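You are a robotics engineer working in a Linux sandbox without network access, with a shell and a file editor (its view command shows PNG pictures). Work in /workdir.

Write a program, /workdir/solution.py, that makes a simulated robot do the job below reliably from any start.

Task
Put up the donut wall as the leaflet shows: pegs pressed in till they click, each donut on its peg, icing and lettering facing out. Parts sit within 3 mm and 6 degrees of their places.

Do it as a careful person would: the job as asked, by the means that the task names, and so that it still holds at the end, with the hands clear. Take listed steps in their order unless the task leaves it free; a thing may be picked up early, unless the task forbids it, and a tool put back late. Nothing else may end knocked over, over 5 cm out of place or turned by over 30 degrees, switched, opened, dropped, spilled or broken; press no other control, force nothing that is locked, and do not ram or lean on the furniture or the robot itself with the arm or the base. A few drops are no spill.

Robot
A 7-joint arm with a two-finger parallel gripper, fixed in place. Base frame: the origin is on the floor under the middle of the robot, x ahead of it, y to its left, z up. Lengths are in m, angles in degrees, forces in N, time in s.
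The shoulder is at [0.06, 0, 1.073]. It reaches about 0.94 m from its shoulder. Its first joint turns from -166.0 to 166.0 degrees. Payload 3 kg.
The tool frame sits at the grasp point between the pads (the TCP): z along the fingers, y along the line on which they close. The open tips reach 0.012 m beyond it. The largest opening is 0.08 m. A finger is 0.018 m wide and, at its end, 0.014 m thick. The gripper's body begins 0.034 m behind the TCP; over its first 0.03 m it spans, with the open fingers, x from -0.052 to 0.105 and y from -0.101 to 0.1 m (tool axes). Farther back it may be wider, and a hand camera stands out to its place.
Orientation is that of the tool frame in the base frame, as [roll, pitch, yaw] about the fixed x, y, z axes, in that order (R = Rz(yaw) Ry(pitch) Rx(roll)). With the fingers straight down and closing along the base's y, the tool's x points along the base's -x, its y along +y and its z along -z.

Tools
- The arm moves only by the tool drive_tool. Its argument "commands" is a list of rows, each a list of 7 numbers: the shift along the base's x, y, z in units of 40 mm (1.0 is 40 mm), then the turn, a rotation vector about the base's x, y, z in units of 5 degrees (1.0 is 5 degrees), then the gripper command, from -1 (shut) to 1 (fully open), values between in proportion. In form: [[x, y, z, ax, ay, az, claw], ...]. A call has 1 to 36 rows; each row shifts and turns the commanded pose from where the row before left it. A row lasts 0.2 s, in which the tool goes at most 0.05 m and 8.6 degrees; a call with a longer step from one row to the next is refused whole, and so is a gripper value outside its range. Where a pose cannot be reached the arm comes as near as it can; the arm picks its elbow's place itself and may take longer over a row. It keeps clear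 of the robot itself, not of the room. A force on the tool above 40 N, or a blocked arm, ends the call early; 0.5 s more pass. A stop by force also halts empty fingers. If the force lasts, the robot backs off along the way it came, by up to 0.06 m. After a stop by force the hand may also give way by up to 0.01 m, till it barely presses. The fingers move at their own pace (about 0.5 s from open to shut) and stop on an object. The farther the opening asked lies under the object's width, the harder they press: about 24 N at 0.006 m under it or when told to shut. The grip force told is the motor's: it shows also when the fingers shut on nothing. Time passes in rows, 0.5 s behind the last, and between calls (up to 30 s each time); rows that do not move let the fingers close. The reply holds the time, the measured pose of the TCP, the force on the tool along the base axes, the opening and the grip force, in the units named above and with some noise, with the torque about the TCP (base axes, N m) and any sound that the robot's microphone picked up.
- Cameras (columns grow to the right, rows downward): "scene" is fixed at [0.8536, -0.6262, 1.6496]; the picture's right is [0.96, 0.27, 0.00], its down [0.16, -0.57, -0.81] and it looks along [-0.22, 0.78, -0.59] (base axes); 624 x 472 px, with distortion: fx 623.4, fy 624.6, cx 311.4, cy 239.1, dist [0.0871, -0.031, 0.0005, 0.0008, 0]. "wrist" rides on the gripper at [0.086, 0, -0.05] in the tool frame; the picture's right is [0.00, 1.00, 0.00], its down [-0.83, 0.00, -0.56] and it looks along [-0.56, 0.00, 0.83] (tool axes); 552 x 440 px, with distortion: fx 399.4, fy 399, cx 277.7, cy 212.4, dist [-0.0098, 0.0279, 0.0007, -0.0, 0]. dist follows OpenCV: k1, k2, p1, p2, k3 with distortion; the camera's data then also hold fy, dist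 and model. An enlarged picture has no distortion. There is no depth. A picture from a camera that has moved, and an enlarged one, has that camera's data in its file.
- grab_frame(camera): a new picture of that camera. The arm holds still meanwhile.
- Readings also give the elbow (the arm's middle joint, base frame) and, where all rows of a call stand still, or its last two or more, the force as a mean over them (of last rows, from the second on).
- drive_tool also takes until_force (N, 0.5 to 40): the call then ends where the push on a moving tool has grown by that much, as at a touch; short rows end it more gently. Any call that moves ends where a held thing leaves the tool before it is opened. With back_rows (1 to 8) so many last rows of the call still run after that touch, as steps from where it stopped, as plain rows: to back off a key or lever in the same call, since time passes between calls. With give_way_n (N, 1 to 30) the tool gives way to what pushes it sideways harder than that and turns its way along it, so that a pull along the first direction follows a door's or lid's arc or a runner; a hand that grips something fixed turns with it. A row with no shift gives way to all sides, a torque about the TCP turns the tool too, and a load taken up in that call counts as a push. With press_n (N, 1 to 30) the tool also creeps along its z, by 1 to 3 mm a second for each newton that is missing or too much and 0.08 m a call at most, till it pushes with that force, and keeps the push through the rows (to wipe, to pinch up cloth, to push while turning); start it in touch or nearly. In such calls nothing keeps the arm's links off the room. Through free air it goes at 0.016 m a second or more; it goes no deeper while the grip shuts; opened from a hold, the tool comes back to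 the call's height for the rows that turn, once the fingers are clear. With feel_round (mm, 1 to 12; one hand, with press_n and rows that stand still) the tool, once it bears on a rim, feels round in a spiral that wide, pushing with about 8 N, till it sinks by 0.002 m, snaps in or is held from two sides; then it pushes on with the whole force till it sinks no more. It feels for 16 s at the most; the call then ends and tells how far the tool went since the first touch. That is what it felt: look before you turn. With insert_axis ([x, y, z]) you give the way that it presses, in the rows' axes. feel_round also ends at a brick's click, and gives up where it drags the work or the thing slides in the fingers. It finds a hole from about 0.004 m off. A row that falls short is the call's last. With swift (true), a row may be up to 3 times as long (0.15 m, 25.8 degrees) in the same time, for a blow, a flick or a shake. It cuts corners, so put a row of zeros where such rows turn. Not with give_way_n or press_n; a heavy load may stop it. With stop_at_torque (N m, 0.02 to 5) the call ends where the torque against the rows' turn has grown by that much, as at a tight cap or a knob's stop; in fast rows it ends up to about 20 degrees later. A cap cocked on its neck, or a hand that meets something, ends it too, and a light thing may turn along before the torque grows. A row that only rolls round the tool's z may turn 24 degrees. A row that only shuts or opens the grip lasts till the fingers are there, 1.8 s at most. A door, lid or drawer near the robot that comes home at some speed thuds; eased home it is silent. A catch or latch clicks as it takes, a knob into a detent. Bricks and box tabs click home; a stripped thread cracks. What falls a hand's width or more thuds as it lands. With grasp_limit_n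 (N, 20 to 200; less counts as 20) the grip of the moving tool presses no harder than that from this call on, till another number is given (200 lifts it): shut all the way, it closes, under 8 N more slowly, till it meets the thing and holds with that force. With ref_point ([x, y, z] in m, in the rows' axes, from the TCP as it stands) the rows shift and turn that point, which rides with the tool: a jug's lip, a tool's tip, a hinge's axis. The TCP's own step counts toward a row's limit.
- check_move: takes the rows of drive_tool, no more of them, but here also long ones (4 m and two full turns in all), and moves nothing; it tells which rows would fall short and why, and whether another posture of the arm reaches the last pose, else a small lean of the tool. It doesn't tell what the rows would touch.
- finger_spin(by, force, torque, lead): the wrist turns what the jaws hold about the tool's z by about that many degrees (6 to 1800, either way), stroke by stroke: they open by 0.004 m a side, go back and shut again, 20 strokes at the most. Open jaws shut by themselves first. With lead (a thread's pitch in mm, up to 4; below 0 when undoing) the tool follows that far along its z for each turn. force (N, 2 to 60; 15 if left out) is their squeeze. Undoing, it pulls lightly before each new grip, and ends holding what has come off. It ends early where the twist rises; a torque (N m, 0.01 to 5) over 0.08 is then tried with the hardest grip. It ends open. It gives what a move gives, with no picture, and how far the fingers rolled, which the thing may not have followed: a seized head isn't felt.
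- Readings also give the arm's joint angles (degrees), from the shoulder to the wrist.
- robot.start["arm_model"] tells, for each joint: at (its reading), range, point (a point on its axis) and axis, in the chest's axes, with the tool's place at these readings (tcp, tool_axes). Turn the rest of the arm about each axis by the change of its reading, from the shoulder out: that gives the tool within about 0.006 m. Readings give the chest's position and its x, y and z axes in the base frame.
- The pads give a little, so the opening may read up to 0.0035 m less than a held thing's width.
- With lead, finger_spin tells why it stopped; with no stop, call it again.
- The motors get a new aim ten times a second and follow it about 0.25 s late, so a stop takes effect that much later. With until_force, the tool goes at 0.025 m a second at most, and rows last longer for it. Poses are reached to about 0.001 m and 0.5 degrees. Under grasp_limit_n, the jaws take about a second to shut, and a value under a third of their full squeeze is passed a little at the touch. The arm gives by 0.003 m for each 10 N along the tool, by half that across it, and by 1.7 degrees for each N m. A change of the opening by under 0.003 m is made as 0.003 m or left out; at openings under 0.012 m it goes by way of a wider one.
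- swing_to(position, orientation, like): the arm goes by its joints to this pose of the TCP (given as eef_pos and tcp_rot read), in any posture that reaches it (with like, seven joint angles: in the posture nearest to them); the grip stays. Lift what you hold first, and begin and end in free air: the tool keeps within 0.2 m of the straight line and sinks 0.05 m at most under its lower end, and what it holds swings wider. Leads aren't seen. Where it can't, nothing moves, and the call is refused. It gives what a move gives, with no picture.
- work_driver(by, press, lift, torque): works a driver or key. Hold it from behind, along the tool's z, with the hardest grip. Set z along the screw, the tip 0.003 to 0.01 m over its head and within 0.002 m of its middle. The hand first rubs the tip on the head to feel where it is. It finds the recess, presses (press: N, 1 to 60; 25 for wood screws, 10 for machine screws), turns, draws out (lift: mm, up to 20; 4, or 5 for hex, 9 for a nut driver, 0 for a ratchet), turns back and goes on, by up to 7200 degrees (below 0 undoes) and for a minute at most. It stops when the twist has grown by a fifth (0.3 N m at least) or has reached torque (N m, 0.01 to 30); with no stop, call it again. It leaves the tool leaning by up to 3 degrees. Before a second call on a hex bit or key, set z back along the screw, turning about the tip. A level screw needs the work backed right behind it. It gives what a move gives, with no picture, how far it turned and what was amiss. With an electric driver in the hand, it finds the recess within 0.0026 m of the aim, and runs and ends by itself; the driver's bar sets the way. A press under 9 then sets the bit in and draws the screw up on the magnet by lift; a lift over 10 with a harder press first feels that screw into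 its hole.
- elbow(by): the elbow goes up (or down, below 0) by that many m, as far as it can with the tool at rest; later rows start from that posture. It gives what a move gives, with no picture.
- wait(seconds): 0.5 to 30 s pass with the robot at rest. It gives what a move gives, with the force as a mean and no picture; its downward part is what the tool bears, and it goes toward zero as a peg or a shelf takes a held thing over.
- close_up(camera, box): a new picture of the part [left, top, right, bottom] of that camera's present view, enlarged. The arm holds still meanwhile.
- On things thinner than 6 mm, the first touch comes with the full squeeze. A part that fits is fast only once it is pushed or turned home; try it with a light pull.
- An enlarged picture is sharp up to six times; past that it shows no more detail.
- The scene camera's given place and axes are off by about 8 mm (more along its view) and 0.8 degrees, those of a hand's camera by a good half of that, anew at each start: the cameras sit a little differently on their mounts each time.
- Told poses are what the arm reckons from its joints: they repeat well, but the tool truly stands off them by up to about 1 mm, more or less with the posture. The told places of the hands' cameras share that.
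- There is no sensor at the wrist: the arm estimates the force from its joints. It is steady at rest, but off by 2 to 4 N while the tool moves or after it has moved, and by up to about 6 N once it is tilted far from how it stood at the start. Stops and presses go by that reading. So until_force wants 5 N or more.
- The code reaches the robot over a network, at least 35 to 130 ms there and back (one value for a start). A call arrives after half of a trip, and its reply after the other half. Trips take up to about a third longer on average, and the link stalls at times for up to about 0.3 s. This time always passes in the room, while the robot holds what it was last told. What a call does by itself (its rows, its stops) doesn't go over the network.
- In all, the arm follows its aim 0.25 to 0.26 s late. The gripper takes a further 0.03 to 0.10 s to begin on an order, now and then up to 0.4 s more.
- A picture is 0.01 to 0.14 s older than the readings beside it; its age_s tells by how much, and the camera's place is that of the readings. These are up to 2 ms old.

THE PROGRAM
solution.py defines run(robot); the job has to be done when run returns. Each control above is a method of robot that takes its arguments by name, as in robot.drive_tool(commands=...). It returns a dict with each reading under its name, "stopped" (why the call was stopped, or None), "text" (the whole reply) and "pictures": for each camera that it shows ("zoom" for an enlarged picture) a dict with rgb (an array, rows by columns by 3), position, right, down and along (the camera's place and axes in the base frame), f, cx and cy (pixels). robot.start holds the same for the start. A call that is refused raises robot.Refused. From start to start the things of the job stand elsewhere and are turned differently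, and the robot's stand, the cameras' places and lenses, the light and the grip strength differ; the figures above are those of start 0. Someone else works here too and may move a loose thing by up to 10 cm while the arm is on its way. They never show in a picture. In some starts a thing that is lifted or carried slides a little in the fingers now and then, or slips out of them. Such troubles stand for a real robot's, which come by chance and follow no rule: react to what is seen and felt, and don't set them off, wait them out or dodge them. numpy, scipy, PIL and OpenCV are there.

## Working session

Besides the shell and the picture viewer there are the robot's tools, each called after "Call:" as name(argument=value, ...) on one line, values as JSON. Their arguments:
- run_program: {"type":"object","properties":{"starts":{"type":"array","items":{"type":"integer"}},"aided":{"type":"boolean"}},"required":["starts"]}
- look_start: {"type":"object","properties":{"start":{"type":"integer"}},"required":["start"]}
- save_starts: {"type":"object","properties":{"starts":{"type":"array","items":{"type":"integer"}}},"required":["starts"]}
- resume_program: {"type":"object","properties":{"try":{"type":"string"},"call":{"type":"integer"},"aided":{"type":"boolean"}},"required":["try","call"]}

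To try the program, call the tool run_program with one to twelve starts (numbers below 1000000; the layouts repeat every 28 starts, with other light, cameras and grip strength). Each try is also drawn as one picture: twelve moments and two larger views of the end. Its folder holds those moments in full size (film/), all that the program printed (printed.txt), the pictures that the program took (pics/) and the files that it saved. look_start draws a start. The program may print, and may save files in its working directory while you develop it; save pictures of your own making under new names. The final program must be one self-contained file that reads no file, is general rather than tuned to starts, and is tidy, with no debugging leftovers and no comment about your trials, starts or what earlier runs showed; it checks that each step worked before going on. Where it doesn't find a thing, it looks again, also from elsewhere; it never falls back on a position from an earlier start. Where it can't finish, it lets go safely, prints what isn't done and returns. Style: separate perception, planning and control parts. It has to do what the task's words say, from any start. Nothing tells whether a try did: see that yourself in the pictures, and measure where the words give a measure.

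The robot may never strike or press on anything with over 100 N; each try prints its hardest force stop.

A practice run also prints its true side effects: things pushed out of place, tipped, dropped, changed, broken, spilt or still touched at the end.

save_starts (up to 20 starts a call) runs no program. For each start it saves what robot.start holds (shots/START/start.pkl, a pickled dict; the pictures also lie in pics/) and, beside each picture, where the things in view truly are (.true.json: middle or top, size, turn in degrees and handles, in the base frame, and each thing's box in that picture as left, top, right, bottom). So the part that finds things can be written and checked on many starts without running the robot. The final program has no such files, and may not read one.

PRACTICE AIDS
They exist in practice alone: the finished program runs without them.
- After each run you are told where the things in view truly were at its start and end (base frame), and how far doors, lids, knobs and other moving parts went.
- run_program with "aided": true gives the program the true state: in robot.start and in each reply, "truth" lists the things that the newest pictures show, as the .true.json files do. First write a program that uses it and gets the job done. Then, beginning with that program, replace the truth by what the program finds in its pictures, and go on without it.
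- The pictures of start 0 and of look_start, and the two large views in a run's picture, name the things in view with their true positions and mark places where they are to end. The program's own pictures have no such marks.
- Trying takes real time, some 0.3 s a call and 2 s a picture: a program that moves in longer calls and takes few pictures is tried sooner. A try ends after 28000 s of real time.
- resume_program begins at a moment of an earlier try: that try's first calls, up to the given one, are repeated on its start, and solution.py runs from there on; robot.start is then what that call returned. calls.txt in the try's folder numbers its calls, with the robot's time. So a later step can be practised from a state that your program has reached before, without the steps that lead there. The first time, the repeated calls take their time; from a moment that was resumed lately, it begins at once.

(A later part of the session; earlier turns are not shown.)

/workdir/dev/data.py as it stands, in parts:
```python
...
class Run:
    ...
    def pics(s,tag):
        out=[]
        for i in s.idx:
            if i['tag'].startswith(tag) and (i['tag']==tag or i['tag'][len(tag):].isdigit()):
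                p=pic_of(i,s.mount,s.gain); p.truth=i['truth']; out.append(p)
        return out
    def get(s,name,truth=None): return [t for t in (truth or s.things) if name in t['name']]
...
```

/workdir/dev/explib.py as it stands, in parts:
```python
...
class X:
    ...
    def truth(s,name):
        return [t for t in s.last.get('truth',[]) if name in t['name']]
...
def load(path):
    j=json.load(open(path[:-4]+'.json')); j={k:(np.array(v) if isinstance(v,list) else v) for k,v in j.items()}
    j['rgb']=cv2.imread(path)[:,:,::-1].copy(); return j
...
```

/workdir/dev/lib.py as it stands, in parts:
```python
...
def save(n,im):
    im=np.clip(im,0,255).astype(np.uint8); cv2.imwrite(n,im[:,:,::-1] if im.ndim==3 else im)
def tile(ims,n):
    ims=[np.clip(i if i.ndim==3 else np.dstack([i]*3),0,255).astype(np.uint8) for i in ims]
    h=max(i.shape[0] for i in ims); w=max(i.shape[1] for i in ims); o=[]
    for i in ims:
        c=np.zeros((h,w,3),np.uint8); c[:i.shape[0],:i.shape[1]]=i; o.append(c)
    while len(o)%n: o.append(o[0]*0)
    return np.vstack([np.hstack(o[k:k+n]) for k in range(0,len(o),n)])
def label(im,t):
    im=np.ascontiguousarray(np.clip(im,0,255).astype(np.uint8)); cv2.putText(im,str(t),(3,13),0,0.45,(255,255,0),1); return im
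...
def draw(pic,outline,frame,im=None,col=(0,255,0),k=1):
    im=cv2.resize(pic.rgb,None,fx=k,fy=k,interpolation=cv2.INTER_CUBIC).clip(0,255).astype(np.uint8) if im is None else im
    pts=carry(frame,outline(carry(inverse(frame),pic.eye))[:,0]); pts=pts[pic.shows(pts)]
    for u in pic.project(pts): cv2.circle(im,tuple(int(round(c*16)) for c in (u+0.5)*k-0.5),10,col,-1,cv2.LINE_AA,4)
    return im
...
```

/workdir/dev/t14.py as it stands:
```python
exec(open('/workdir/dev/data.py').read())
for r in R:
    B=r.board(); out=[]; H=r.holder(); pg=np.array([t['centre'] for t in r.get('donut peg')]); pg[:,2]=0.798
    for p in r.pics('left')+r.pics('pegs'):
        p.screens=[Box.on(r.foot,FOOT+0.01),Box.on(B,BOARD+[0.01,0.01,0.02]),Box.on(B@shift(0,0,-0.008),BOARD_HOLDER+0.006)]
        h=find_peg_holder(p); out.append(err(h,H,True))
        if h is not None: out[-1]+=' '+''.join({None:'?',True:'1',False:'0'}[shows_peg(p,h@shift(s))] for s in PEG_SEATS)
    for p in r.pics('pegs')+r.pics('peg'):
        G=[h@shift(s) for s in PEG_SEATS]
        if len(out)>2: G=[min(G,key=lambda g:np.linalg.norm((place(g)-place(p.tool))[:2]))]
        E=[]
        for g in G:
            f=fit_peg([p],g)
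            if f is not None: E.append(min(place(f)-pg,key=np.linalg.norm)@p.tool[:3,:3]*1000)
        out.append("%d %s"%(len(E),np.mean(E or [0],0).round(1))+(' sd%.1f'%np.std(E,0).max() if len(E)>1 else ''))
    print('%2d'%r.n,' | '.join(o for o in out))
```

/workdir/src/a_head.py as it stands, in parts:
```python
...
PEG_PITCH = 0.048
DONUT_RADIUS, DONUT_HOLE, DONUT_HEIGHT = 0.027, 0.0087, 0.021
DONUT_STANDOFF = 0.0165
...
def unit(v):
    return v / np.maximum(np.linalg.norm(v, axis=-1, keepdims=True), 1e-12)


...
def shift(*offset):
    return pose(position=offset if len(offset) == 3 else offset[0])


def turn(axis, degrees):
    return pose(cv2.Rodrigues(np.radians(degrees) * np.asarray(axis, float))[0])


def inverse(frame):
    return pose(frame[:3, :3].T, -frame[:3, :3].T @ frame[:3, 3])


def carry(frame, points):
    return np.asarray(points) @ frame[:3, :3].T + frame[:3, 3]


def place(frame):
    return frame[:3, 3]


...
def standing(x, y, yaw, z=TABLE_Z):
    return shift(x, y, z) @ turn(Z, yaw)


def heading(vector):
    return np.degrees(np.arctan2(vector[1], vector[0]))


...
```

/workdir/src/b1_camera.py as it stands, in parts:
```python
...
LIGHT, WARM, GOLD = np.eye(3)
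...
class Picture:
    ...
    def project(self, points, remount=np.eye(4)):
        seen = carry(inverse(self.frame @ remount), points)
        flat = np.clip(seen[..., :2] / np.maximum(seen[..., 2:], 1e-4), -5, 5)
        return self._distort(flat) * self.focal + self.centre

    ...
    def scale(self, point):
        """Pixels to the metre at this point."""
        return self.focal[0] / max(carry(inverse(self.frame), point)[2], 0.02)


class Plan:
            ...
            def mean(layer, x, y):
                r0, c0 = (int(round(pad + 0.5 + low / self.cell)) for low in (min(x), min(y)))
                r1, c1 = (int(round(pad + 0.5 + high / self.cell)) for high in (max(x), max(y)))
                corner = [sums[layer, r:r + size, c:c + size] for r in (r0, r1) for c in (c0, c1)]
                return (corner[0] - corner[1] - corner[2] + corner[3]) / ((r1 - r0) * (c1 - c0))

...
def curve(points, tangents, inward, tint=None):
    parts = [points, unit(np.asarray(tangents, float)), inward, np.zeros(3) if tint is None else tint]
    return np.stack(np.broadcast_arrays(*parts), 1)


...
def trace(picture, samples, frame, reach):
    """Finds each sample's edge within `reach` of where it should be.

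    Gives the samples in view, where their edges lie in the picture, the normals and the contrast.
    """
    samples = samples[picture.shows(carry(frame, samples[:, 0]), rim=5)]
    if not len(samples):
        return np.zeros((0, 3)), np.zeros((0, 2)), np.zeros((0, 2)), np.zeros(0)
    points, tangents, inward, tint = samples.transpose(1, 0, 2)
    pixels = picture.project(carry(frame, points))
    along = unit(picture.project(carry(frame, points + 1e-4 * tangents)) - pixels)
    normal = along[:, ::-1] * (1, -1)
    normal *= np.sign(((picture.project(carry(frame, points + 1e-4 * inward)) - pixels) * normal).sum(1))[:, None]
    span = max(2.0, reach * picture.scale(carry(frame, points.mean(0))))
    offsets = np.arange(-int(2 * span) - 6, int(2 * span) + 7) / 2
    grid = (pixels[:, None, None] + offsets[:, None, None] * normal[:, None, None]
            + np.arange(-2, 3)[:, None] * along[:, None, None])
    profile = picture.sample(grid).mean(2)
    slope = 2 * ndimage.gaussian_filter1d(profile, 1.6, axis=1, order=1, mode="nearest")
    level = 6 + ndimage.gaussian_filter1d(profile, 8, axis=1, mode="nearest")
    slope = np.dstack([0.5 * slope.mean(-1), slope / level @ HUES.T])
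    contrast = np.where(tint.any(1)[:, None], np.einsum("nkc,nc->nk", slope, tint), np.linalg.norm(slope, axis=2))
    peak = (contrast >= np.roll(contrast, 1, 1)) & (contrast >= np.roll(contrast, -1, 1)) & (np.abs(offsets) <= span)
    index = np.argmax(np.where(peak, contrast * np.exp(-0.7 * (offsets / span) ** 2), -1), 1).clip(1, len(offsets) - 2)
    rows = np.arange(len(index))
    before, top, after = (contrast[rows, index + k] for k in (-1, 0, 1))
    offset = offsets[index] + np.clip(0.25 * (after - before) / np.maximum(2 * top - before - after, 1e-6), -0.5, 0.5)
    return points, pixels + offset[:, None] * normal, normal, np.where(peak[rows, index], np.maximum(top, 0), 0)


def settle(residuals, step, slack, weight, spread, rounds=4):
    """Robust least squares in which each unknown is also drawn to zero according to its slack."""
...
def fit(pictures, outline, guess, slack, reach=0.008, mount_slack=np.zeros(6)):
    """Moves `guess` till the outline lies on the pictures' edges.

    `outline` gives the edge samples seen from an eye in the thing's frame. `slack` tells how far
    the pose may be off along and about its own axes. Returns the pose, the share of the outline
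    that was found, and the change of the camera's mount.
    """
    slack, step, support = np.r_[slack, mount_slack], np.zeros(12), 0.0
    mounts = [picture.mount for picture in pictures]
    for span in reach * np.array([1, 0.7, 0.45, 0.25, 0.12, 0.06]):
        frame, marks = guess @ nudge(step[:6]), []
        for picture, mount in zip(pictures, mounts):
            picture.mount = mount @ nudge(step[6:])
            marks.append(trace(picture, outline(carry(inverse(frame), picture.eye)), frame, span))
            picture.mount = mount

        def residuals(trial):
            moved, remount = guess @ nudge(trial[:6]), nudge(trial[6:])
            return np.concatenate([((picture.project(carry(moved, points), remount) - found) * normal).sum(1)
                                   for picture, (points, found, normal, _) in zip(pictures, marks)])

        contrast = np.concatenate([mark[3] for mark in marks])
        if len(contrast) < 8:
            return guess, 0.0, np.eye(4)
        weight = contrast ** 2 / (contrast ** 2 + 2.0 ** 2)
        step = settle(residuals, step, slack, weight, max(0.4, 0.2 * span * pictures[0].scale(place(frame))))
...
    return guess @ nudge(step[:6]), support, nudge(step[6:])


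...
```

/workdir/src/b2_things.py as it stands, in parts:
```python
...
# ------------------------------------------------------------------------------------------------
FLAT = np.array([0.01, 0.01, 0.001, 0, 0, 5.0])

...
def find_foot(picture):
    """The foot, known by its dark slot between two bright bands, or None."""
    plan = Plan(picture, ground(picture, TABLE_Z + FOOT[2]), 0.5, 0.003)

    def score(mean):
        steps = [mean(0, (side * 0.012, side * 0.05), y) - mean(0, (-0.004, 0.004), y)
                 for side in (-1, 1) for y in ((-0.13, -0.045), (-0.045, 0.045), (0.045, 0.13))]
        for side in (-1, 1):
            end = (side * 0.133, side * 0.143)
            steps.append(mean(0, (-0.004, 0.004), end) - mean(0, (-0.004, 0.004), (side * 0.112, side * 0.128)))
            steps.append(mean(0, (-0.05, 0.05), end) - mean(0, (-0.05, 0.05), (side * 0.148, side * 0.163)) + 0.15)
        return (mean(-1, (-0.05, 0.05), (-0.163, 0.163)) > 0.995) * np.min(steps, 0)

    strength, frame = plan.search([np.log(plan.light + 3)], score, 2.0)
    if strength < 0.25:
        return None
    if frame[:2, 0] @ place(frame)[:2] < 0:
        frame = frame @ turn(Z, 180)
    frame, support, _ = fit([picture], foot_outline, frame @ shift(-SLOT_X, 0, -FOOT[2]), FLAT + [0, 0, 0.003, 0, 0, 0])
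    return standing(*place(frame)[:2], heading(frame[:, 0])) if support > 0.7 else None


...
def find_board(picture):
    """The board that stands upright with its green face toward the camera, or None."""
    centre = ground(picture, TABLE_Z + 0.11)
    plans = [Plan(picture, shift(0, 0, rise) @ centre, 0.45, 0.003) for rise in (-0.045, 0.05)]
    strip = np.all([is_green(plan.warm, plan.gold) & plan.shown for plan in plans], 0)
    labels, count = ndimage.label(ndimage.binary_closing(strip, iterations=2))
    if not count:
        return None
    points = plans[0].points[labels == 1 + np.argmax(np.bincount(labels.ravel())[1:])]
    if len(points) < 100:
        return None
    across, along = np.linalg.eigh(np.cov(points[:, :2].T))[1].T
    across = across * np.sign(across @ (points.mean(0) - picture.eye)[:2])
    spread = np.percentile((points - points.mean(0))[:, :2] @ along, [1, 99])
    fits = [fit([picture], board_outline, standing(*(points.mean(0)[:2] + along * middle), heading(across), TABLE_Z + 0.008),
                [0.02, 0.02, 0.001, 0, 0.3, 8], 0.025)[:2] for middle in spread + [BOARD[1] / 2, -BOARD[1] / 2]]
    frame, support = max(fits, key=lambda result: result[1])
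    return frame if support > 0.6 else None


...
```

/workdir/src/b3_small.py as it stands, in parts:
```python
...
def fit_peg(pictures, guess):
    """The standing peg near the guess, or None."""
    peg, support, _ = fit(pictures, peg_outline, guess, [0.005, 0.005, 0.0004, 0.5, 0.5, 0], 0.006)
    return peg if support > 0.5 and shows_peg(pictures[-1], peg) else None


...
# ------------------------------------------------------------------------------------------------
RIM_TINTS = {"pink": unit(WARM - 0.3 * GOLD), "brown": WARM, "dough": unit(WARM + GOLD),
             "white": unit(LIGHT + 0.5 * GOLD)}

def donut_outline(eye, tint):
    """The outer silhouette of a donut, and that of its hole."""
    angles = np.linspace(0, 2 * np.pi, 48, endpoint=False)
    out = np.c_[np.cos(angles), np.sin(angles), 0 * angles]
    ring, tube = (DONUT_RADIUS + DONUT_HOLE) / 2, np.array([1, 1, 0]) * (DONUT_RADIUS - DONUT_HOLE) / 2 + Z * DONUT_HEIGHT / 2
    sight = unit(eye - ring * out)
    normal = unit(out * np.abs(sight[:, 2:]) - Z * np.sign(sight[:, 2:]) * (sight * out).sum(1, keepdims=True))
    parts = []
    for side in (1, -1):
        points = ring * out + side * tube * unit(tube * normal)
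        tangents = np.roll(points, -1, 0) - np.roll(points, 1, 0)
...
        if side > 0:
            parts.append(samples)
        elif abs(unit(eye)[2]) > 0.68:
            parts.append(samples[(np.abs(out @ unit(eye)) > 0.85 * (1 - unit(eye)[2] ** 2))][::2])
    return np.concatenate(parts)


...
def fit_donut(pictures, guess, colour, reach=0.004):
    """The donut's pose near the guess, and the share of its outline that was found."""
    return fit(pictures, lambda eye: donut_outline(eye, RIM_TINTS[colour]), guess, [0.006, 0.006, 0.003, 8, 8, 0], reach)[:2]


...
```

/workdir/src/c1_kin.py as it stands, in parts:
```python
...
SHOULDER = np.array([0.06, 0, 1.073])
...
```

```bash
cd /workdir && sed -i 's/FLAT = np.array(\[0.01, 0.01, 0.001, 0, 0, 5.0\])/FLAT = np.array([0.01, 0.01, 0, 0, 0, 5.0])/; s/FLAT + \[0, 0, 0.003, 0, 0, 0\]/FLAT + [0, 0, 0.004, 0, 0, 0]/; s/\[0.02, 0.02, 0.001, 0, 0.3, 8\]/[0.02, 0.02, 0, 0, 0, 8]/' src/b2_things.py && sed -i 's/\[0.005, 0.005, 0.0004, 0.5, 0.5, 0\]/[0.005, 0.005, 0, 0.2, 0.2, 0]/; s/"pink": unit(WARM - 0.3 \* GOLD)/"pink": unit(WARM + 0.6 * LIGHT)/' src/b3_small.py && python - <<'E'
s=open('/workdir/src/b1_camera.py').read()
s=s.replace("        step = settle(residuals, step, slack, weight, max(0.4, 0.2 * span * pictures[0].scale(place(frame))))\n        support = np.mean((np.abs(residuals(step)) < 1.0) & (contrast > 1.0))",
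"        scale = pictures[0].scale(place(frame))\n        step = settle(residuals, step, slack, weight, max(0.4, 0.2 * span * scale))\n        support = np.mean((np.abs(residuals(step)) < max(1.0, 0.0006 * scale)) & (contrast > 1.0))")
s=s.replace("span = max(2.0, reach * picture.scale(carry(frame, points.mean(0))))","span = max(2.0, max(reach, 0.0012) * picture.scale(carry(frame, points.mean(0))))")
open('/workdir/src/b1_camera.py','w').write(s)
E
cat >> dev/data.py <<'E'
def crop(im,c,k,h=130,w=130):
    im=np.pad(im,((h,h),(w,w),(0,0))); x,y=int(c[0]*k),int(c[1]*k); x=min(max(x,0),im.shape[1]-2*w); y=min(max(y,0),im.shape[0]-2*h); return im[y:y+2*h,x:x+2*w]
E
python dev/t14.py | cut -c62-
cat > dev/t18.py <<'E'
exec(open('/workdir/dev/data.py').read())
ims=[]; E={}
for r in R:
    ps=r.pics('donut'); idx=[i for i in r.idx if i['tag'].startswith('donut')]; out=[]
    for k in range(len(ps)-1):
        if idx[k]['tag']=='donut1' and idx[k+1]['tag']=='donut2':
            a,b=ps[k:k+2]; T=r.get('ring',b.truth)
            if not T: continue
            t=min(T,key=lambda t:np.linalg.norm(t['centre']-carry(b.tool,[0,0,0.06]))); c=np.array(t['centre'])
            if np.linalg.norm(c-carry(b.tool,[0,0,0.06]))>0.01: continue
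            col=t['name'].split()[0]; g=shift(c[0]+0.003,c[1]-0.002,0.7545); s=col[0]+'%2d'%t['tilt']
            for P_ in ([a],[a,b]):
                f,sup=fit_donut(P_,g,col,0.006); f,sup=fit_donut(P_,f,col,0.002); e=np.degrees(np.arccos(f[2,2]))-t['tilt']
                E.setdefault((col,len(P_)),[]).append([*((place(f)-c)*1000),e,sup])
            if abs(e)>3.5 and len(ims)<12:
                for p in (a,b): p.rgb=p.rgb*1.6; ims.append(label(crop(draw(p,lambda e:donut_outline(e,WARM),f,k=1.5),p.project(c),1.5,150,150),'%d t%d e%.0f'%(r.n,t['tilt'],e)))
for k,v in sorted(E.items()): v=np.array(v); print(k,len(v),'mean',v.mean(0).round(1),'sd',v.std(0).round(1),'max',np.abs(v).max(0).round(1),'minsup %.2f'%v[:,4].min())
save('dev/g.png',tile(ims,6))
E
python dev/t18.py
```

```text
1 | 6 [-0.4  1.3 -0.1] sd0.3 | 1 [-1.4  0.4  0. ] | 1 [-0.7  1.   0. ]
1 | 5 [0.7 1.4 0.2] sd0.3 | 1 [ 0.5  1.7 -0. ] | 1 [0.7 1.6 0. ]
1 | 6 [-0.4  0.8 -0.1] sd0.3 | 1 [ 0.2 -0.1  0. ]
1 | 6 [0.5 0.  0.1] sd0.4 | 1 [ 0.9 -0.7 -0. ] | 1 [0.  0.5 0. ]
1 | 2 [-1.7 -0.1 -0.4] sd0.6 | 1 [-1.1 -0.3  0. ] | 0 0.0
1 | 6 [0.2 0.3 0.1] sd0.3 | 1 [-0.8  0.5  0. ] | 1 [-0.1  0.2  0. ]
1 | 5 [0.8 0.9 0.2] sd0.4 | 1 [-0.2  0.7  0. ] | 1 [ 0.1  0.7 -0. ]
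1 | 6 [-0.1 -0.7 -0. ] sd0.4 | 1 [-0.2 -1.2 -0. ] | 1 [-0.1 -1.4  0. ]
1 | 3 [ 0.5 -0.4  0.1] sd0.6 | 1 [ 0.9 -0.5  0. ] | 1 [ 0.6 -0.6  0. ]
1 | 1 [-1.   1.6 -0.3] | 1 [-0.7  0.7  0. ] | 0 0.0
1 | 6 [1.2 0.1 0.3] sd0.3 | 1 [1.7 0.1 0. ] | 1 [ 2.  -0.2  0. ]
0.7 -0.6  0.2] sd0.3 | 1 [ 0.3 -0.6 -0. ] | 1 [ 0.7 -1.4  0. ]
1 | 6 [-0.8 -0.  -0.2] sd0.4 | 1 [-0.8 -0.6  0. ] | 1 [ 0.  -0.9  0. ]
('brown', 1) 13 mean [ 1.9  0.6 -2.4  1.7  0.8] sd [0.9 1.2 1.3 2.5 0.1] max [4.1 2.8 5.2 6.8 0.9] minsup 0.58
('brown', 2) 13 mean [ 0.4  0.  -0.3  2.7  0.7] sd [0.9 0.9 0.8 3.9 0.1] max [ 2.5  1.6  1.9 10.9  0.8] minsup 0.56
('pink', 1) 13 mean [0.5 0.1 0.2 1.8 0.8] sd [1.4 0.7 1.2 2.1 0.1] max [4.6 1.2 2.6 4.8 0.9] minsup 0.65
('pink', 2) 13 mean [ 0.  -0.2  0.5  2.2  0.8] sd [0.8 0.7 0.7 1.7 0. ] max [1.9 1.1 1.6 5.1 0.8] minsup 0.69
('white', 1) 16 mean [-0.2 -0.1  0.3  0.8  0.9] sd [0.7 0.8 0.7 1.  0. ] max [1.3 1.5 1.5 2.8 1. ] minsup 0.83
('white', 2) 16 mean [-0.3 -0.2  0.3  0.7  0.9] sd [0.7 0.7 0.6 1.  0.1] max [1.6 1.4 1.2 2.4 1. ] minsup 0.76
```

View /workdir/dev/g.png

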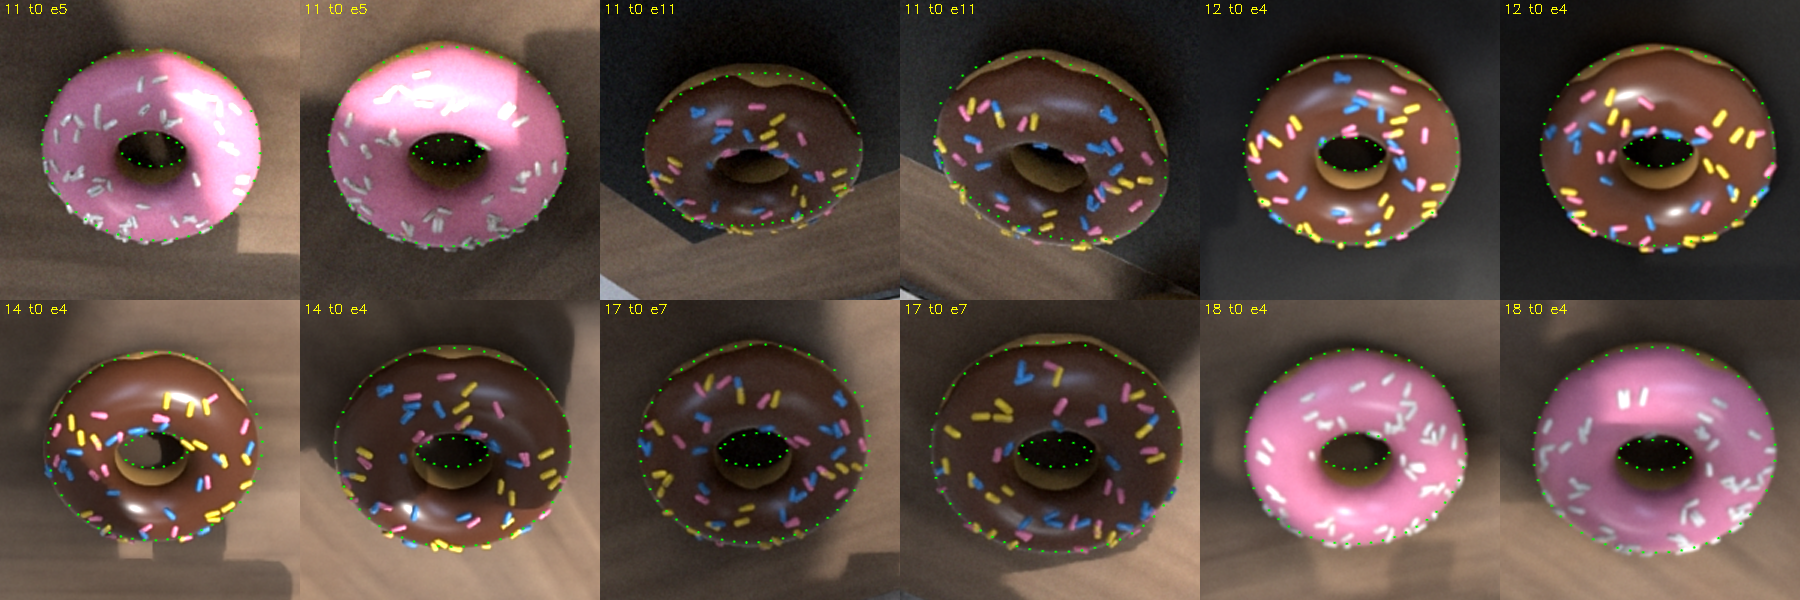

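```bash
cd /workdir && python - <<'E'
s=open('/workdir/src/b3_small.py').read()
i=s.index("RIM_TINTS ="); j=s.index("def donut_outline")
s=s[:i]+'''RIM_TINTS = {"pink": unit(WARM - 0.4 * GOLD + 0.4 * LIGHT), "brown": unit(WARM - 0.5 * GOLD),
             "white": unit(LIGHT + 0.3 * GOLD), "dough": unit(0.5 * WARM + 0.6 * GOLD + LIGHT)}


'''+s[j:]
s=s.replace("def donut_outline(eye, tint):","def donut_outline(eye, colour):").replace("donut_outline(eye, RIM_TINTS[colour])","donut_outline(eye, colour)")
s=s.replace("        samples = curve(points, tangents, -side * normal, tint if side > 0 else None)","        tint = np.where(points[:, 2:] < -DZ, RIM_TINTS[\"dough\"], RIM_TINTS[colour])\n        samples = curve(points, tangents, -side * normal, tint)")
s+="DZ=0.003\n"
open('/workdir/src/b3_small.py','w').write(s)
E
cat > dev/t19.py <<'E'
exec(open('/workdir/dev/data.py').read())
C=[]
for r in R:
    ps=r.pics('donut'); idx=[i for i in r.idx if i['tag'].startswith('donut')]
    for k in range(len(ps)-1):
        if idx[k]['tag']=='donut1' and idx[k+1]['tag']=='donut2':
            a,b=ps[k:k+2]; T=r.get('ring',b.truth)
            if not T: continue
            t=min(T,key=lambda t:np.linalg.norm(t['centre']-carry(b.tool,[0,0,0.06]))); c=np.array(t['centre'])
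            if np.linalg.norm(c-carry(b.tool,[0,0,0.06]))<0.01: C.append((t,a,b))
def ev():
    E={}
    for t,a,b in C:
        c=np.array(t['centre']); col=t['name'].split()[0]; g=shift(c[0]+0.003,c[1]-0.002,0.7545)
        f,sup=fit_donut([a,b],g,col,0.006); f,sup=fit_donut([a,b],f,col,0.002); e=np.degrees(np.arccos(f[2,2]))-t['tilt']
        E.setdefault(col,[]).append([np.linalg.norm((place(f)-c)[:2]*1000),(place(f)-c)[2]*1000,e,sup*10])
    return ' '.join('%s rms%s max%s'%(k[0],np.sqrt((np.array(v)**2).mean(0)).round(1),np.abs(v).max(0).round(1)[:3]) for k,v in sorted(E.items()))
for DZ,DONUT_RADIUS,DONUT_HOLE,DONUT_HEIGHT in ((0.003,.027,.0087,.021),(0.001,.027,.0087,.021),(0.005,.027,.0087,.021),(0.003,.0273,.0085,.021),(0.003,.027,.0087,.020),(0.003,.027,.0087,.022),(0.003,.0273,.0091,.021)):
    print(DZ,DONUT_RADIUS,DONUT_HOLE,DONUT_HEIGHT,ev())
E
python dev/t19.py
```

```text
0.003 0.027 0.0087 0.021 b rms[1.  0.8 1.6 7. ] max[1.8 1.6 3.7] p rms[1.2 0.9 2.6 7.9] max[2.1 1.7 4. ] w rms[1.1 0.7 1.3 8.7] max[1.8 1.2 2.2]
0.001 0.027 0.0087 0.021 b rms[0.9 0.8 1.6 7.1] max[1.7 1.5 3.6] p rms[1.1 0.9 2.6 7.9] max[2.  1.7 4.2] w rms[1.1 0.7 1.3 8.7] max[1.8 1.2 2.2]
0.005 0.027 0.0087 0.021 b rms[1.1 0.7 2.  6.7] max[1.7 1.4 4.1] p rms[1.2 0.8 2.6 7.8] max[2.1 1.6 3.6] w rms[1.1 0.7 1.3 8.7] max[1.8 1.2 2.2]
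0.003 0.0273 0.0085 0.021 b rms[1.2 1.  2.3 6.4] max[2.1 1.9 3.8] p rms[1.1 0.6 2.9 7.9] max[1.8 1.3 4.4] w rms[1.2 0.6 1.4 8.5] max[2.  1.4 2.6]
0.003 0.027 0.0087 0.02 b rms[1.  0.7 1.2 7.2] max[1.8 1.5 1.9] p rms[1.2 1.  2.1 8.1] max[2.1 2.  3.7] w rms[1.1 0.9 1.  8.6] max[1.8 1.5 1.8]
0.003 0.027 0.0087 0.022 b rms[1.  0.9 2.7 6.6] max[1.9 1.8 5.3] p rms[1.1 0.9 3.  7.8] max[2.1 1.7 4.6] w rms[1.1 0.6 1.9 8.9] max[1.8 0.9 2.9]
0.003 0.0273 0.0091 0.021 b rms[1.2 1.1 2.2 6.6] max[2.1 1.9 3.7] p rms[1.1 0.7 3.5 7.7] max[2.3 1.3 5.2] w rms[1.2 0.6 2.5 8.3] max[2.1 1.1 3.6]
```

```bash
cd /workdir && sed -i 's/points\[:, 2:\] < -DZ/points[:, 2:] < -0.002/; /^DZ=/d' src/b3_small.py && sed -i 's/0.027, 0.0087, 0.021/0.027, 0.0087, 0.020/' src/a_head.py && ls shots | tr '\n' ' '; ls shots/9 shots/9/pics; cat > dev/lay.py <<'E'
def layout(n):
    T={}
    for f in glob.glob('/workdir/shots/%d/pics/*.true.json'%n)+glob.glob('/workdir/shots/%d/*.true.json'%n):
        j=json.load(open(f)); j=j if isinstance(j,list) else j.get('things',j)
        for t in j: T[(t['name'],tuple(t['centre']))]=t
    for f in glob.glob('/workdir/runs/01[345]_start%d/truth.json'%n):
        j=json.load(open(f)); j=j if isinstance(j,list) else j['things']
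        for t in j:
            if 'ring' not in t['name'] and not any(k[0]==t['name'] and np.linalg.norm(np.subtract(k[1],t['centre']))<0.01 for k in T): T[(t['name'],tuple(t['centre']))]=t
    return list(T.values())
E
cat > dev/t20.py <<'E'
exec(open('/workdir/dev/lib.py').read()); exec(open('/workdir/dev/lay.py').read())
for n in range(28):
    L=layout(n); g=lambda s:[t for t in L if s in t['name']]
    f=g('marble'); s=g('sign'); b=g('peg board')
    if not f: print(n,'no foot',len(L)); continue
    F=standing(*f[0]['centre'][:2],f[0]['yaw']+90); F=F if F[:2,0]@F[:2,3]>0 else F@turn(Z,180)
    def d(t):
        if not t: return '-'
        t=t[0]; c=np.array(t['centre']); l=carry(inverse(F),c)
        return 'f%5.2f l%5.2f r%.2f yaw-rad%4.0f'%(l[0],l[1],np.linalg.norm((c-SHOULDER)[:2]),(t['yaw']-heading(c-SHOULDER)+90)%180-90)
    print('%2d'%n,'foot r%.2f'%np.linalg.norm((place(F)-SHOULDER)[:2]),'| B',d(b),'| S',d(s),'| far donuts',sorted(round(float(np.linalg.norm((t['centre']-SHOULDER)[:2])),2) for t in g('ring'))[-2:])
E
python dev/t20.py
```

```text
0 1 10 11 12 13 14 15 16 17 18 19 2 20 21 22 23 24 25 26 27 3 4 5 6 7 8 9 shots/9:
pics
start.pkl

shots/9/pics:
000_scene.json
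000_scene.png
000_scene.true.json
000_wrist.json
000_wrist.png
000_wrist.true.json
0 no foot 16
1 no foot 15
2 no foot 15
3 no foot 16
4 no foot 14
 5 foot r0.63 | B f-0.06 l 0.41 r0.72 yaw-rad -47 | S f 0.05 l 0.27 r0.74 yaw-rad  40 | far donuts [0.66, 0.79]
 6 foot r0.63 | B f-0.03 l 0.44 r0.76 yaw-rad  -6 | S f 0.09 l 0.23 r0.77 yaw-rad -33 | far donuts [0.62, 0.71]
7 no foot 14
 8 foot r0.58 | B f-0.01 l 0.43 r0.79 yaw-rad -67 | S f 0.08 l 0.29 r0.77 yaw-rad   6 | far donuts [0.54, 0.66]
 9 foot r0.73 | B f-0.13 l 0.41 r0.74 yaw-rad -34 | S f 0.13 l 0.18 r0.89 yaw-rad  73 | far donuts [0.68, 0.69]
10 foot r0.59 | B f-0.07 l 0.36 r0.67 yaw-rad -38 | S f-0.08 l 0.49 r0.76 yaw-rad -87 | far donuts [0.66, 0.66]
11 foot r0.73 | B f 0.01 l 0.38 r0.83 yaw-rad -15 | S f-0.06 l 0.47 r0.81 yaw-rad -27 | far donuts [0.8, 0.81]
12 foot r0.59 | B f-0.14 l 0.39 r0.64 yaw-rad -28 | S f 0.13 l 0.21 r0.77 yaw-rad  45 | far donuts [0.66, 0.69]
13 foot r0.74 | B f 0.01 l 0.44 r0.83 yaw-rad -14 | S f 0.01 l 0.20 r0.75 yaw-rad  -7 | far donuts [0.74, 0.8]
14 foot r0.69 | B f-0.14 l 0.42 r0.74 yaw-rad -55 | S f 0.20 l 0.05 r0.90 yaw-rad -74 | far donuts [0.74, 0.74]
15 foot r0.69 | B f-0.06 l 0.38 r0.77 yaw-rad -54 | S f-0.14 l 0.50 r0.79 yaw-rad -54 | far donuts [0.68, 0.72]
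16 foot r0.54 | B f 0.01 l 0.41 r0.64 yaw-rad -34 | S f-0.16 l 0.11 r0.38 yaw-rad  73 | far donuts [0.66, 0.69]
17 foot r0.72 | B f 0.03 l 0.43 r0.74 yaw-rad   3 | S f-0.00 l 0.29 r0.68 yaw-rad -56 | far donuts [0.78, 0.84]
18 foot r0.68 | B f-0.13 l 0.36 r0.68 yaw-rad -54 | S f-0.12 l-0.11 r0.56 yaw-rad -78 | far donuts [0.7, 0.82]
19 foot r0.68 | B f-0.07 l 0.42 r0.73 yaw-rad -49 | S f 0.17 l 0.08 r0.86 yaw-rad -79 | far donuts [0.65, 0.7]
20 foot r0.68 | B f-0.07 l 0.41 r0.72 yaw-rad -19 | S f 0.15 l 0.12 r0.84 yaw-rad  24 | far donuts [0.67, 0.73]
21 foot r0.73 | B f-0.09 l 0.41 r0.78 yaw-rad -22 | S f-0.17 l 0.17 r0.60 yaw-rad -54 | far donuts [0.8, 0.83]
22 no foot 14
23 no foot 14
24 no foot 14
25 foot r0.68 | B f-0.03 l 0.44 r0.78 yaw-rad -58 | S f 0.16 l 0.22 r0.87 yaw-rad  45 | far donuts [0.77, 0.85]
26 no foot 14
27 no foot 14
```

```bash
cd /workdir && cat dev/e9.py | head -70; ls runs/012_start16 runs/011_start16; tail -30 runs/011_start16/printed.txt | cut -c1-260
```

```text
import json
def run(robot):
    x=X(robot); T={}
    x.log=lambda t:None
    def keep():
        for t in x.last.get('truth',[]): T[(t['name'],tuple(np.round(t['centre'],2)))]=t
    x.last=robot.start; keep()
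    x.go(x.p+[0,0,1.15-x.p[2]],x.R)
    for az in (40,5,70,95):
        p,R=view(np.array([0.06,0,0.74])+0.6*hd(az),az,76,0.58)
        q=best(p,R,np.radians([az,-20,0,110,0,60,0])); swq(x,q); x.pic(); keep()
        if az==5:
            L=[t for t in T.values() if 'leaflet' in t['name']]
            if L:
                c=np.array(L[0]['centre']); a=np.degrees(np.arctan2(c[1],c[0]-0.06))
                p,R=view(c,a,45,0.52); q=best(p,R,x.q); swq(x,q); x.pic(); keep(); zoom_on(x,'wrist',c-[0,0,0.05],0.09)
    json.dump(list(T.values()),open('truth.json','w'))
runs/011_start16:
calls.txt
film
film.png
pics
printed.txt
solution.py

runs/012_start16:
calls.txt
film
film.png
pics
printed.txt
solution.py
   TRUTH peg board [0.493, 0.33, 0.856] -45.0 88 [0.26, 0.216, 0.012] [0.748, 0.964]
    err mm [-2.8834 -2.7488  0.1   ] deg [ 0.0916 -0.0401  0.1   ]
   #### cmd -21.0 meas -25.0 l 0.1 z 0.1 F -9.8 -1.2 1.3 [0.45, -0.29, -0.22] False
    err mm [-3.5905 -3.3559  0.2   ] deg [0. 0. 0.]
   #### cmd -20.0 meas -24.9 l 0.2 z 0.2 F -10.1 -1.6 -0.2 [0.41, -0.24, -0.26] False
    err mm [-4.1976 -4.063   0.2   ] deg [-0.  0.  0.]
   #### cmd -19.0 meas -24.8 l 0.1 z 0.2 F -12.0 -0.8 0.0 [0.42, -0.24, -0.26] False
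   TRUTH donut peg [0.475, 0.312, 0.83] 134.0 93 [0.012, 0.012, 0.051] [0.823, 0.837]
   TRUTH peg board [0.493, 0.33, 0.856] -45.0 88 [0.26, 0.216, 0.012] [0.748, 0.964]
    err mm [-3.9047 -4.1701  0.4   ] deg [ 0.  0. -0.]
   #### cmd -18.0 meas -23.7 l -0.2 z 0.4 F -13.2 -1.4 0.0 [0.52, -0.25, -0.17] False
time: 130.7
eef_pos: [0.4642, 0.3014, 0.8307]
tcp_rot: [107.0, -90.0, 118.0]
force: [-8.1, -10.2, -0.2]
mean force: [-8.21, -10.2, -0.07]
torque: [0.52, -0.25, -0.14]
opening: 0.012
grip_force: 42.8
joint angles: [122.1, -83.7, -122.5, 143.6, 133.6, 48.8, -57.4]
elbow: [0.2881, -0.2329, 1.0641]
chest position: [-0.0003, -0.0002, 1.0729]
chest axes: [[1.0, 0.0, 0.0003], [0.0, 1.0, 0.0003], [-0.0003, -0.0003, 1.0]]
   TRUTH donut peg [0.475, 0.313, 0.83] 134.0 92 [0.012, 0.012, 0.051] [0.823, 0.837]
   TRUTH peg board [0.493, 0.331, 0.856] -45.0 88 [0.26, 0.216, 0.012] [0.748, 0.964]
    err mm [-1.8834 -2.1488  0.4   ] deg [-0.  -0.   0.1]
    err mm [-0.2148 -0.6803  0.5   ] deg [ 0.   0.  -0.1]
   TRUTH donut peg [0.474, 0.311, 0.83] 134.0 93 [0.012, 0.012, 0.051] [0.823, 0.837]
   TRUTH peg board [0.491, 0.328, 0.856] -45.0 90 [0.26, 0.216, 0.012] [0.748, 0.964]
   TRUTH marble foot [0.494, 0.332, 0.756] -45.0 0 [0.29, 0.14, 0.032] [0.74, 0.772]
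```

```bash
cd /workdir && tail -32 runs/012_start16/solution.py | cut -c1-240; grep -v -E '^(elbow|chest|tcp_rot|joint|torque|grip|opening|time|force)' runs/012_start16/printed.txt | tail -22 | cut -c1-260
```

```text
def press(x,n,rows=10,**kw):
    x.s=x.r.drive_tool(commands=[[0,0,0,0,0,0,x.claw]]*rows,press_n=n,**kw); x.log('press'); x.cp,x.cR=x.p,x.R

def sync(x):
    x.go(x.cp+[0,0,0.001]); x.cp,x.cR=x.p,x.R
def best(p,R,near=None,f=None):
    Q=postures(p,R); P,_,E,W=fk(Q); sc=np.minimum(margin(Q),0.5)-10*(W[:,2]<p[2])-10*(E[:,2]<1.0)
    if near is not None: sc-=0.05*np.linalg.norm(Q-near,axis=1)
    if f is not None: sc-=10*~f(Q)
    return Q[np.argmax(sc)]
def swq(x,q):
    p,R,_,_=fk(q); print('swing to',np.degrees(q).round(1)); ok=x.swing(p,R,np.degrees(q)); print('    err mm',(x.p-p)*1000); return ok
def run(robot):
    x=X(robot); f=hd(45); l=hd(135); s=0.575*f-0.115*l-0.004*f
    x.claw=-1
    Rh=np.c_[UP,np.cross(f,UP),f]; h=s-0.006*f+[0,0,0.906]
    x.cp=h-0.047*f; x.cR=Rh
    def rep(tag):
        F=np.array(x.s['force']); e=(x.p-h)*1000
        print('   ####',tag,'t',x.s['time'],'cmd %.1f meas %.1f l %.1f z %.1f F %.1f %.1f %.1f'%((x.cp-h)@f*1000,e@f,e@l,e[2],F@f,F@l,F[2]),x.s['torque'],'SNAP' if 'snap' in x.s['text'] else '',x.s['stopped'])
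        x.pic(); x.tr('donut peg',x.p); x.tr('peg board')
    x.log=lambda t:None
    R2=rv(l*np.radians(2))@Rh; z=R2[:,2]; print(z)
    x.go(h-0.047*z+0.0007*UP,R2); rep('pre')
    x.go(h-0.036*z+0.0007*UP,R2,step=0.003); rep('touch')
    press(x,8,feel_round=2); rep('feel'); print(x.s['text'])
    if 'snap' not in x.s['text']:
      for k in range(14):
        x.go(x.cp+0.001*z,x.cR); rep('step')
        if 'snap' in x.s['text']: break
    x.go(x.cp-0.003*f)
    x.grip(0.03); x.go(x.cp-0.08*f); x.pic(); x.tr('donut peg',x.p); x.tr('peg board'); x.tr('foot')
[ 0.7067  0.7067 -0.0349]
    err mm [-0.4188 -0.5843 -0.4403] deg [ 0.2038 -0.2206  0.0002]
   #### pre t 104.1 cmd -47.0 meas -47.7 l -0.1 z 1.9 F 1.5 1.2 -1.4 [0.43, -0.19, -0.18]  None
   TRUTH donut peg [0.459, 0.296, 0.906] 135.0 88 [0.012, 0.012, 0.051] [0.9, 0.913]
   TRUTH peg board [0.486, 0.322, 0.856] -45.0 90 [0.26, 0.216, 0.012] [0.748, 0.964]
    err mm [-0.3923 -0.9577 -0.2564] deg [ 0.2118 -0.2125 -0.2   ]
   #### touch t 105.7 cmd -36.0 meas -36.9 l -0.4 z 1.7 F 0.1 -1.1 -0.8 [0.35, -0.23, -0.12]  None
   TRUTH donut peg [0.467, 0.304, 0.906] 135.0 89 [0.012, 0.012, 0.051] [0.9, 0.913]
   TRUTH peg board [0.488, 0.324, 0.856] -45.0 88 [0.26, 0.216, 0.012] [0.748, 0.964]
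   #### feel t 109.9 cmd -28.9 meas -28.9 l -1.0 z 2.5 F -0.7 -0.8 0.2 [0.39, -0.22, -0.12] SNAP stopped in row 10: it sank and bears again, or is held from two sides; the commanded pose is now the measured one
   TRUTH donut peg [0.473, 0.309, 0.907] 135.0 89 [0.012, 0.012, 0.051] [0.9, 0.913]
   TRUTH peg board [0.488, 0.324, 0.856] -45.0 88 [0.26, 0.216, 0.012] [0.748, 0.964]
eef_pos: [0.4611, 0.297, 0.9085]
mean force: [-2.2, -3.58, 0.46]
the tool went since the first touch: [0.0054, 0.0044, 0.0003]
heard: snap
stopped in row 10: it sank and bears again, or is held from two sides; the commanded pose is now the measured one
    err mm [ 0.5213  0.7213 -0.5   ] deg [-0.0086 -0.0082  0.0002]
    err mm [0.8899 0.3899 0.1   ] deg [-0.0234 -0.0228  0.1005]
   TRUTH donut peg [0.469, 0.306, 0.906] 135.0 90 [0.012, 0.012, 0.051] [0.9, 0.912]
   TRUTH peg board [0.485, 0.322, 0.856] -45.0 90 [0.26, 0.216, 0.012] [0.748, 0.964]
   TRUTH marble foot [0.488, 0.325, 0.756] -45.0 0 [0.29, 0.14, 0.032] [0.74, 0.772]
```

```bash
cd /workdir && ls runs/015_start12; cat runs/015_start12/printed.txt | cut -c1-200 | tail -5; tail -3 runs/015_start12/calls.txt | cut -c1-200; python - <<'E'
exec(open('/workdir/dev/data.py').read())
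print([round((r.foot[2,3]-0.74)*1000,1) for r in R])
E
grep -h "PIC\|swing" runs/015_start12/log.txt | tail -4 | cut -c1-200
```

```text
cal.json
calls.txt
film
film.png
index.json
log.txt
pics
printed.txt
solution.py
truth.json
57 69.4 s grab_frame
58 71.6 s swing_to
59 71.7 s grab_frame
[np.float64(0.6), np.float64(-0.1), np.float64(-0.7), np.float64(-1.0), np.float64(-1.4), np.float64(-0.8), np.float64(-1.4), np.float64(-0.4), np.float64(-1.1), np.float64(-0.7), np.float64(-1.2), np.float64(-0.3), np.float64(-0.9)]
56 swing_to  t 69 p [0.7189, 0.1944, 0.8304] F [0.9, 0.9, -1.5] op 0.0799 g 0.1 q [21, 42, -5, 94, 5, 45, -3]  
57 PIC #24 donut1
58 swing_to  t 72 p [0.7194, 0.1941, 0.8155] F [2.0, -0.8, -1.6] op 0.0799 g 0.0 q [17, 43, 0, 93, 0, 44, -60]  
59 PIC #25 donut2
```

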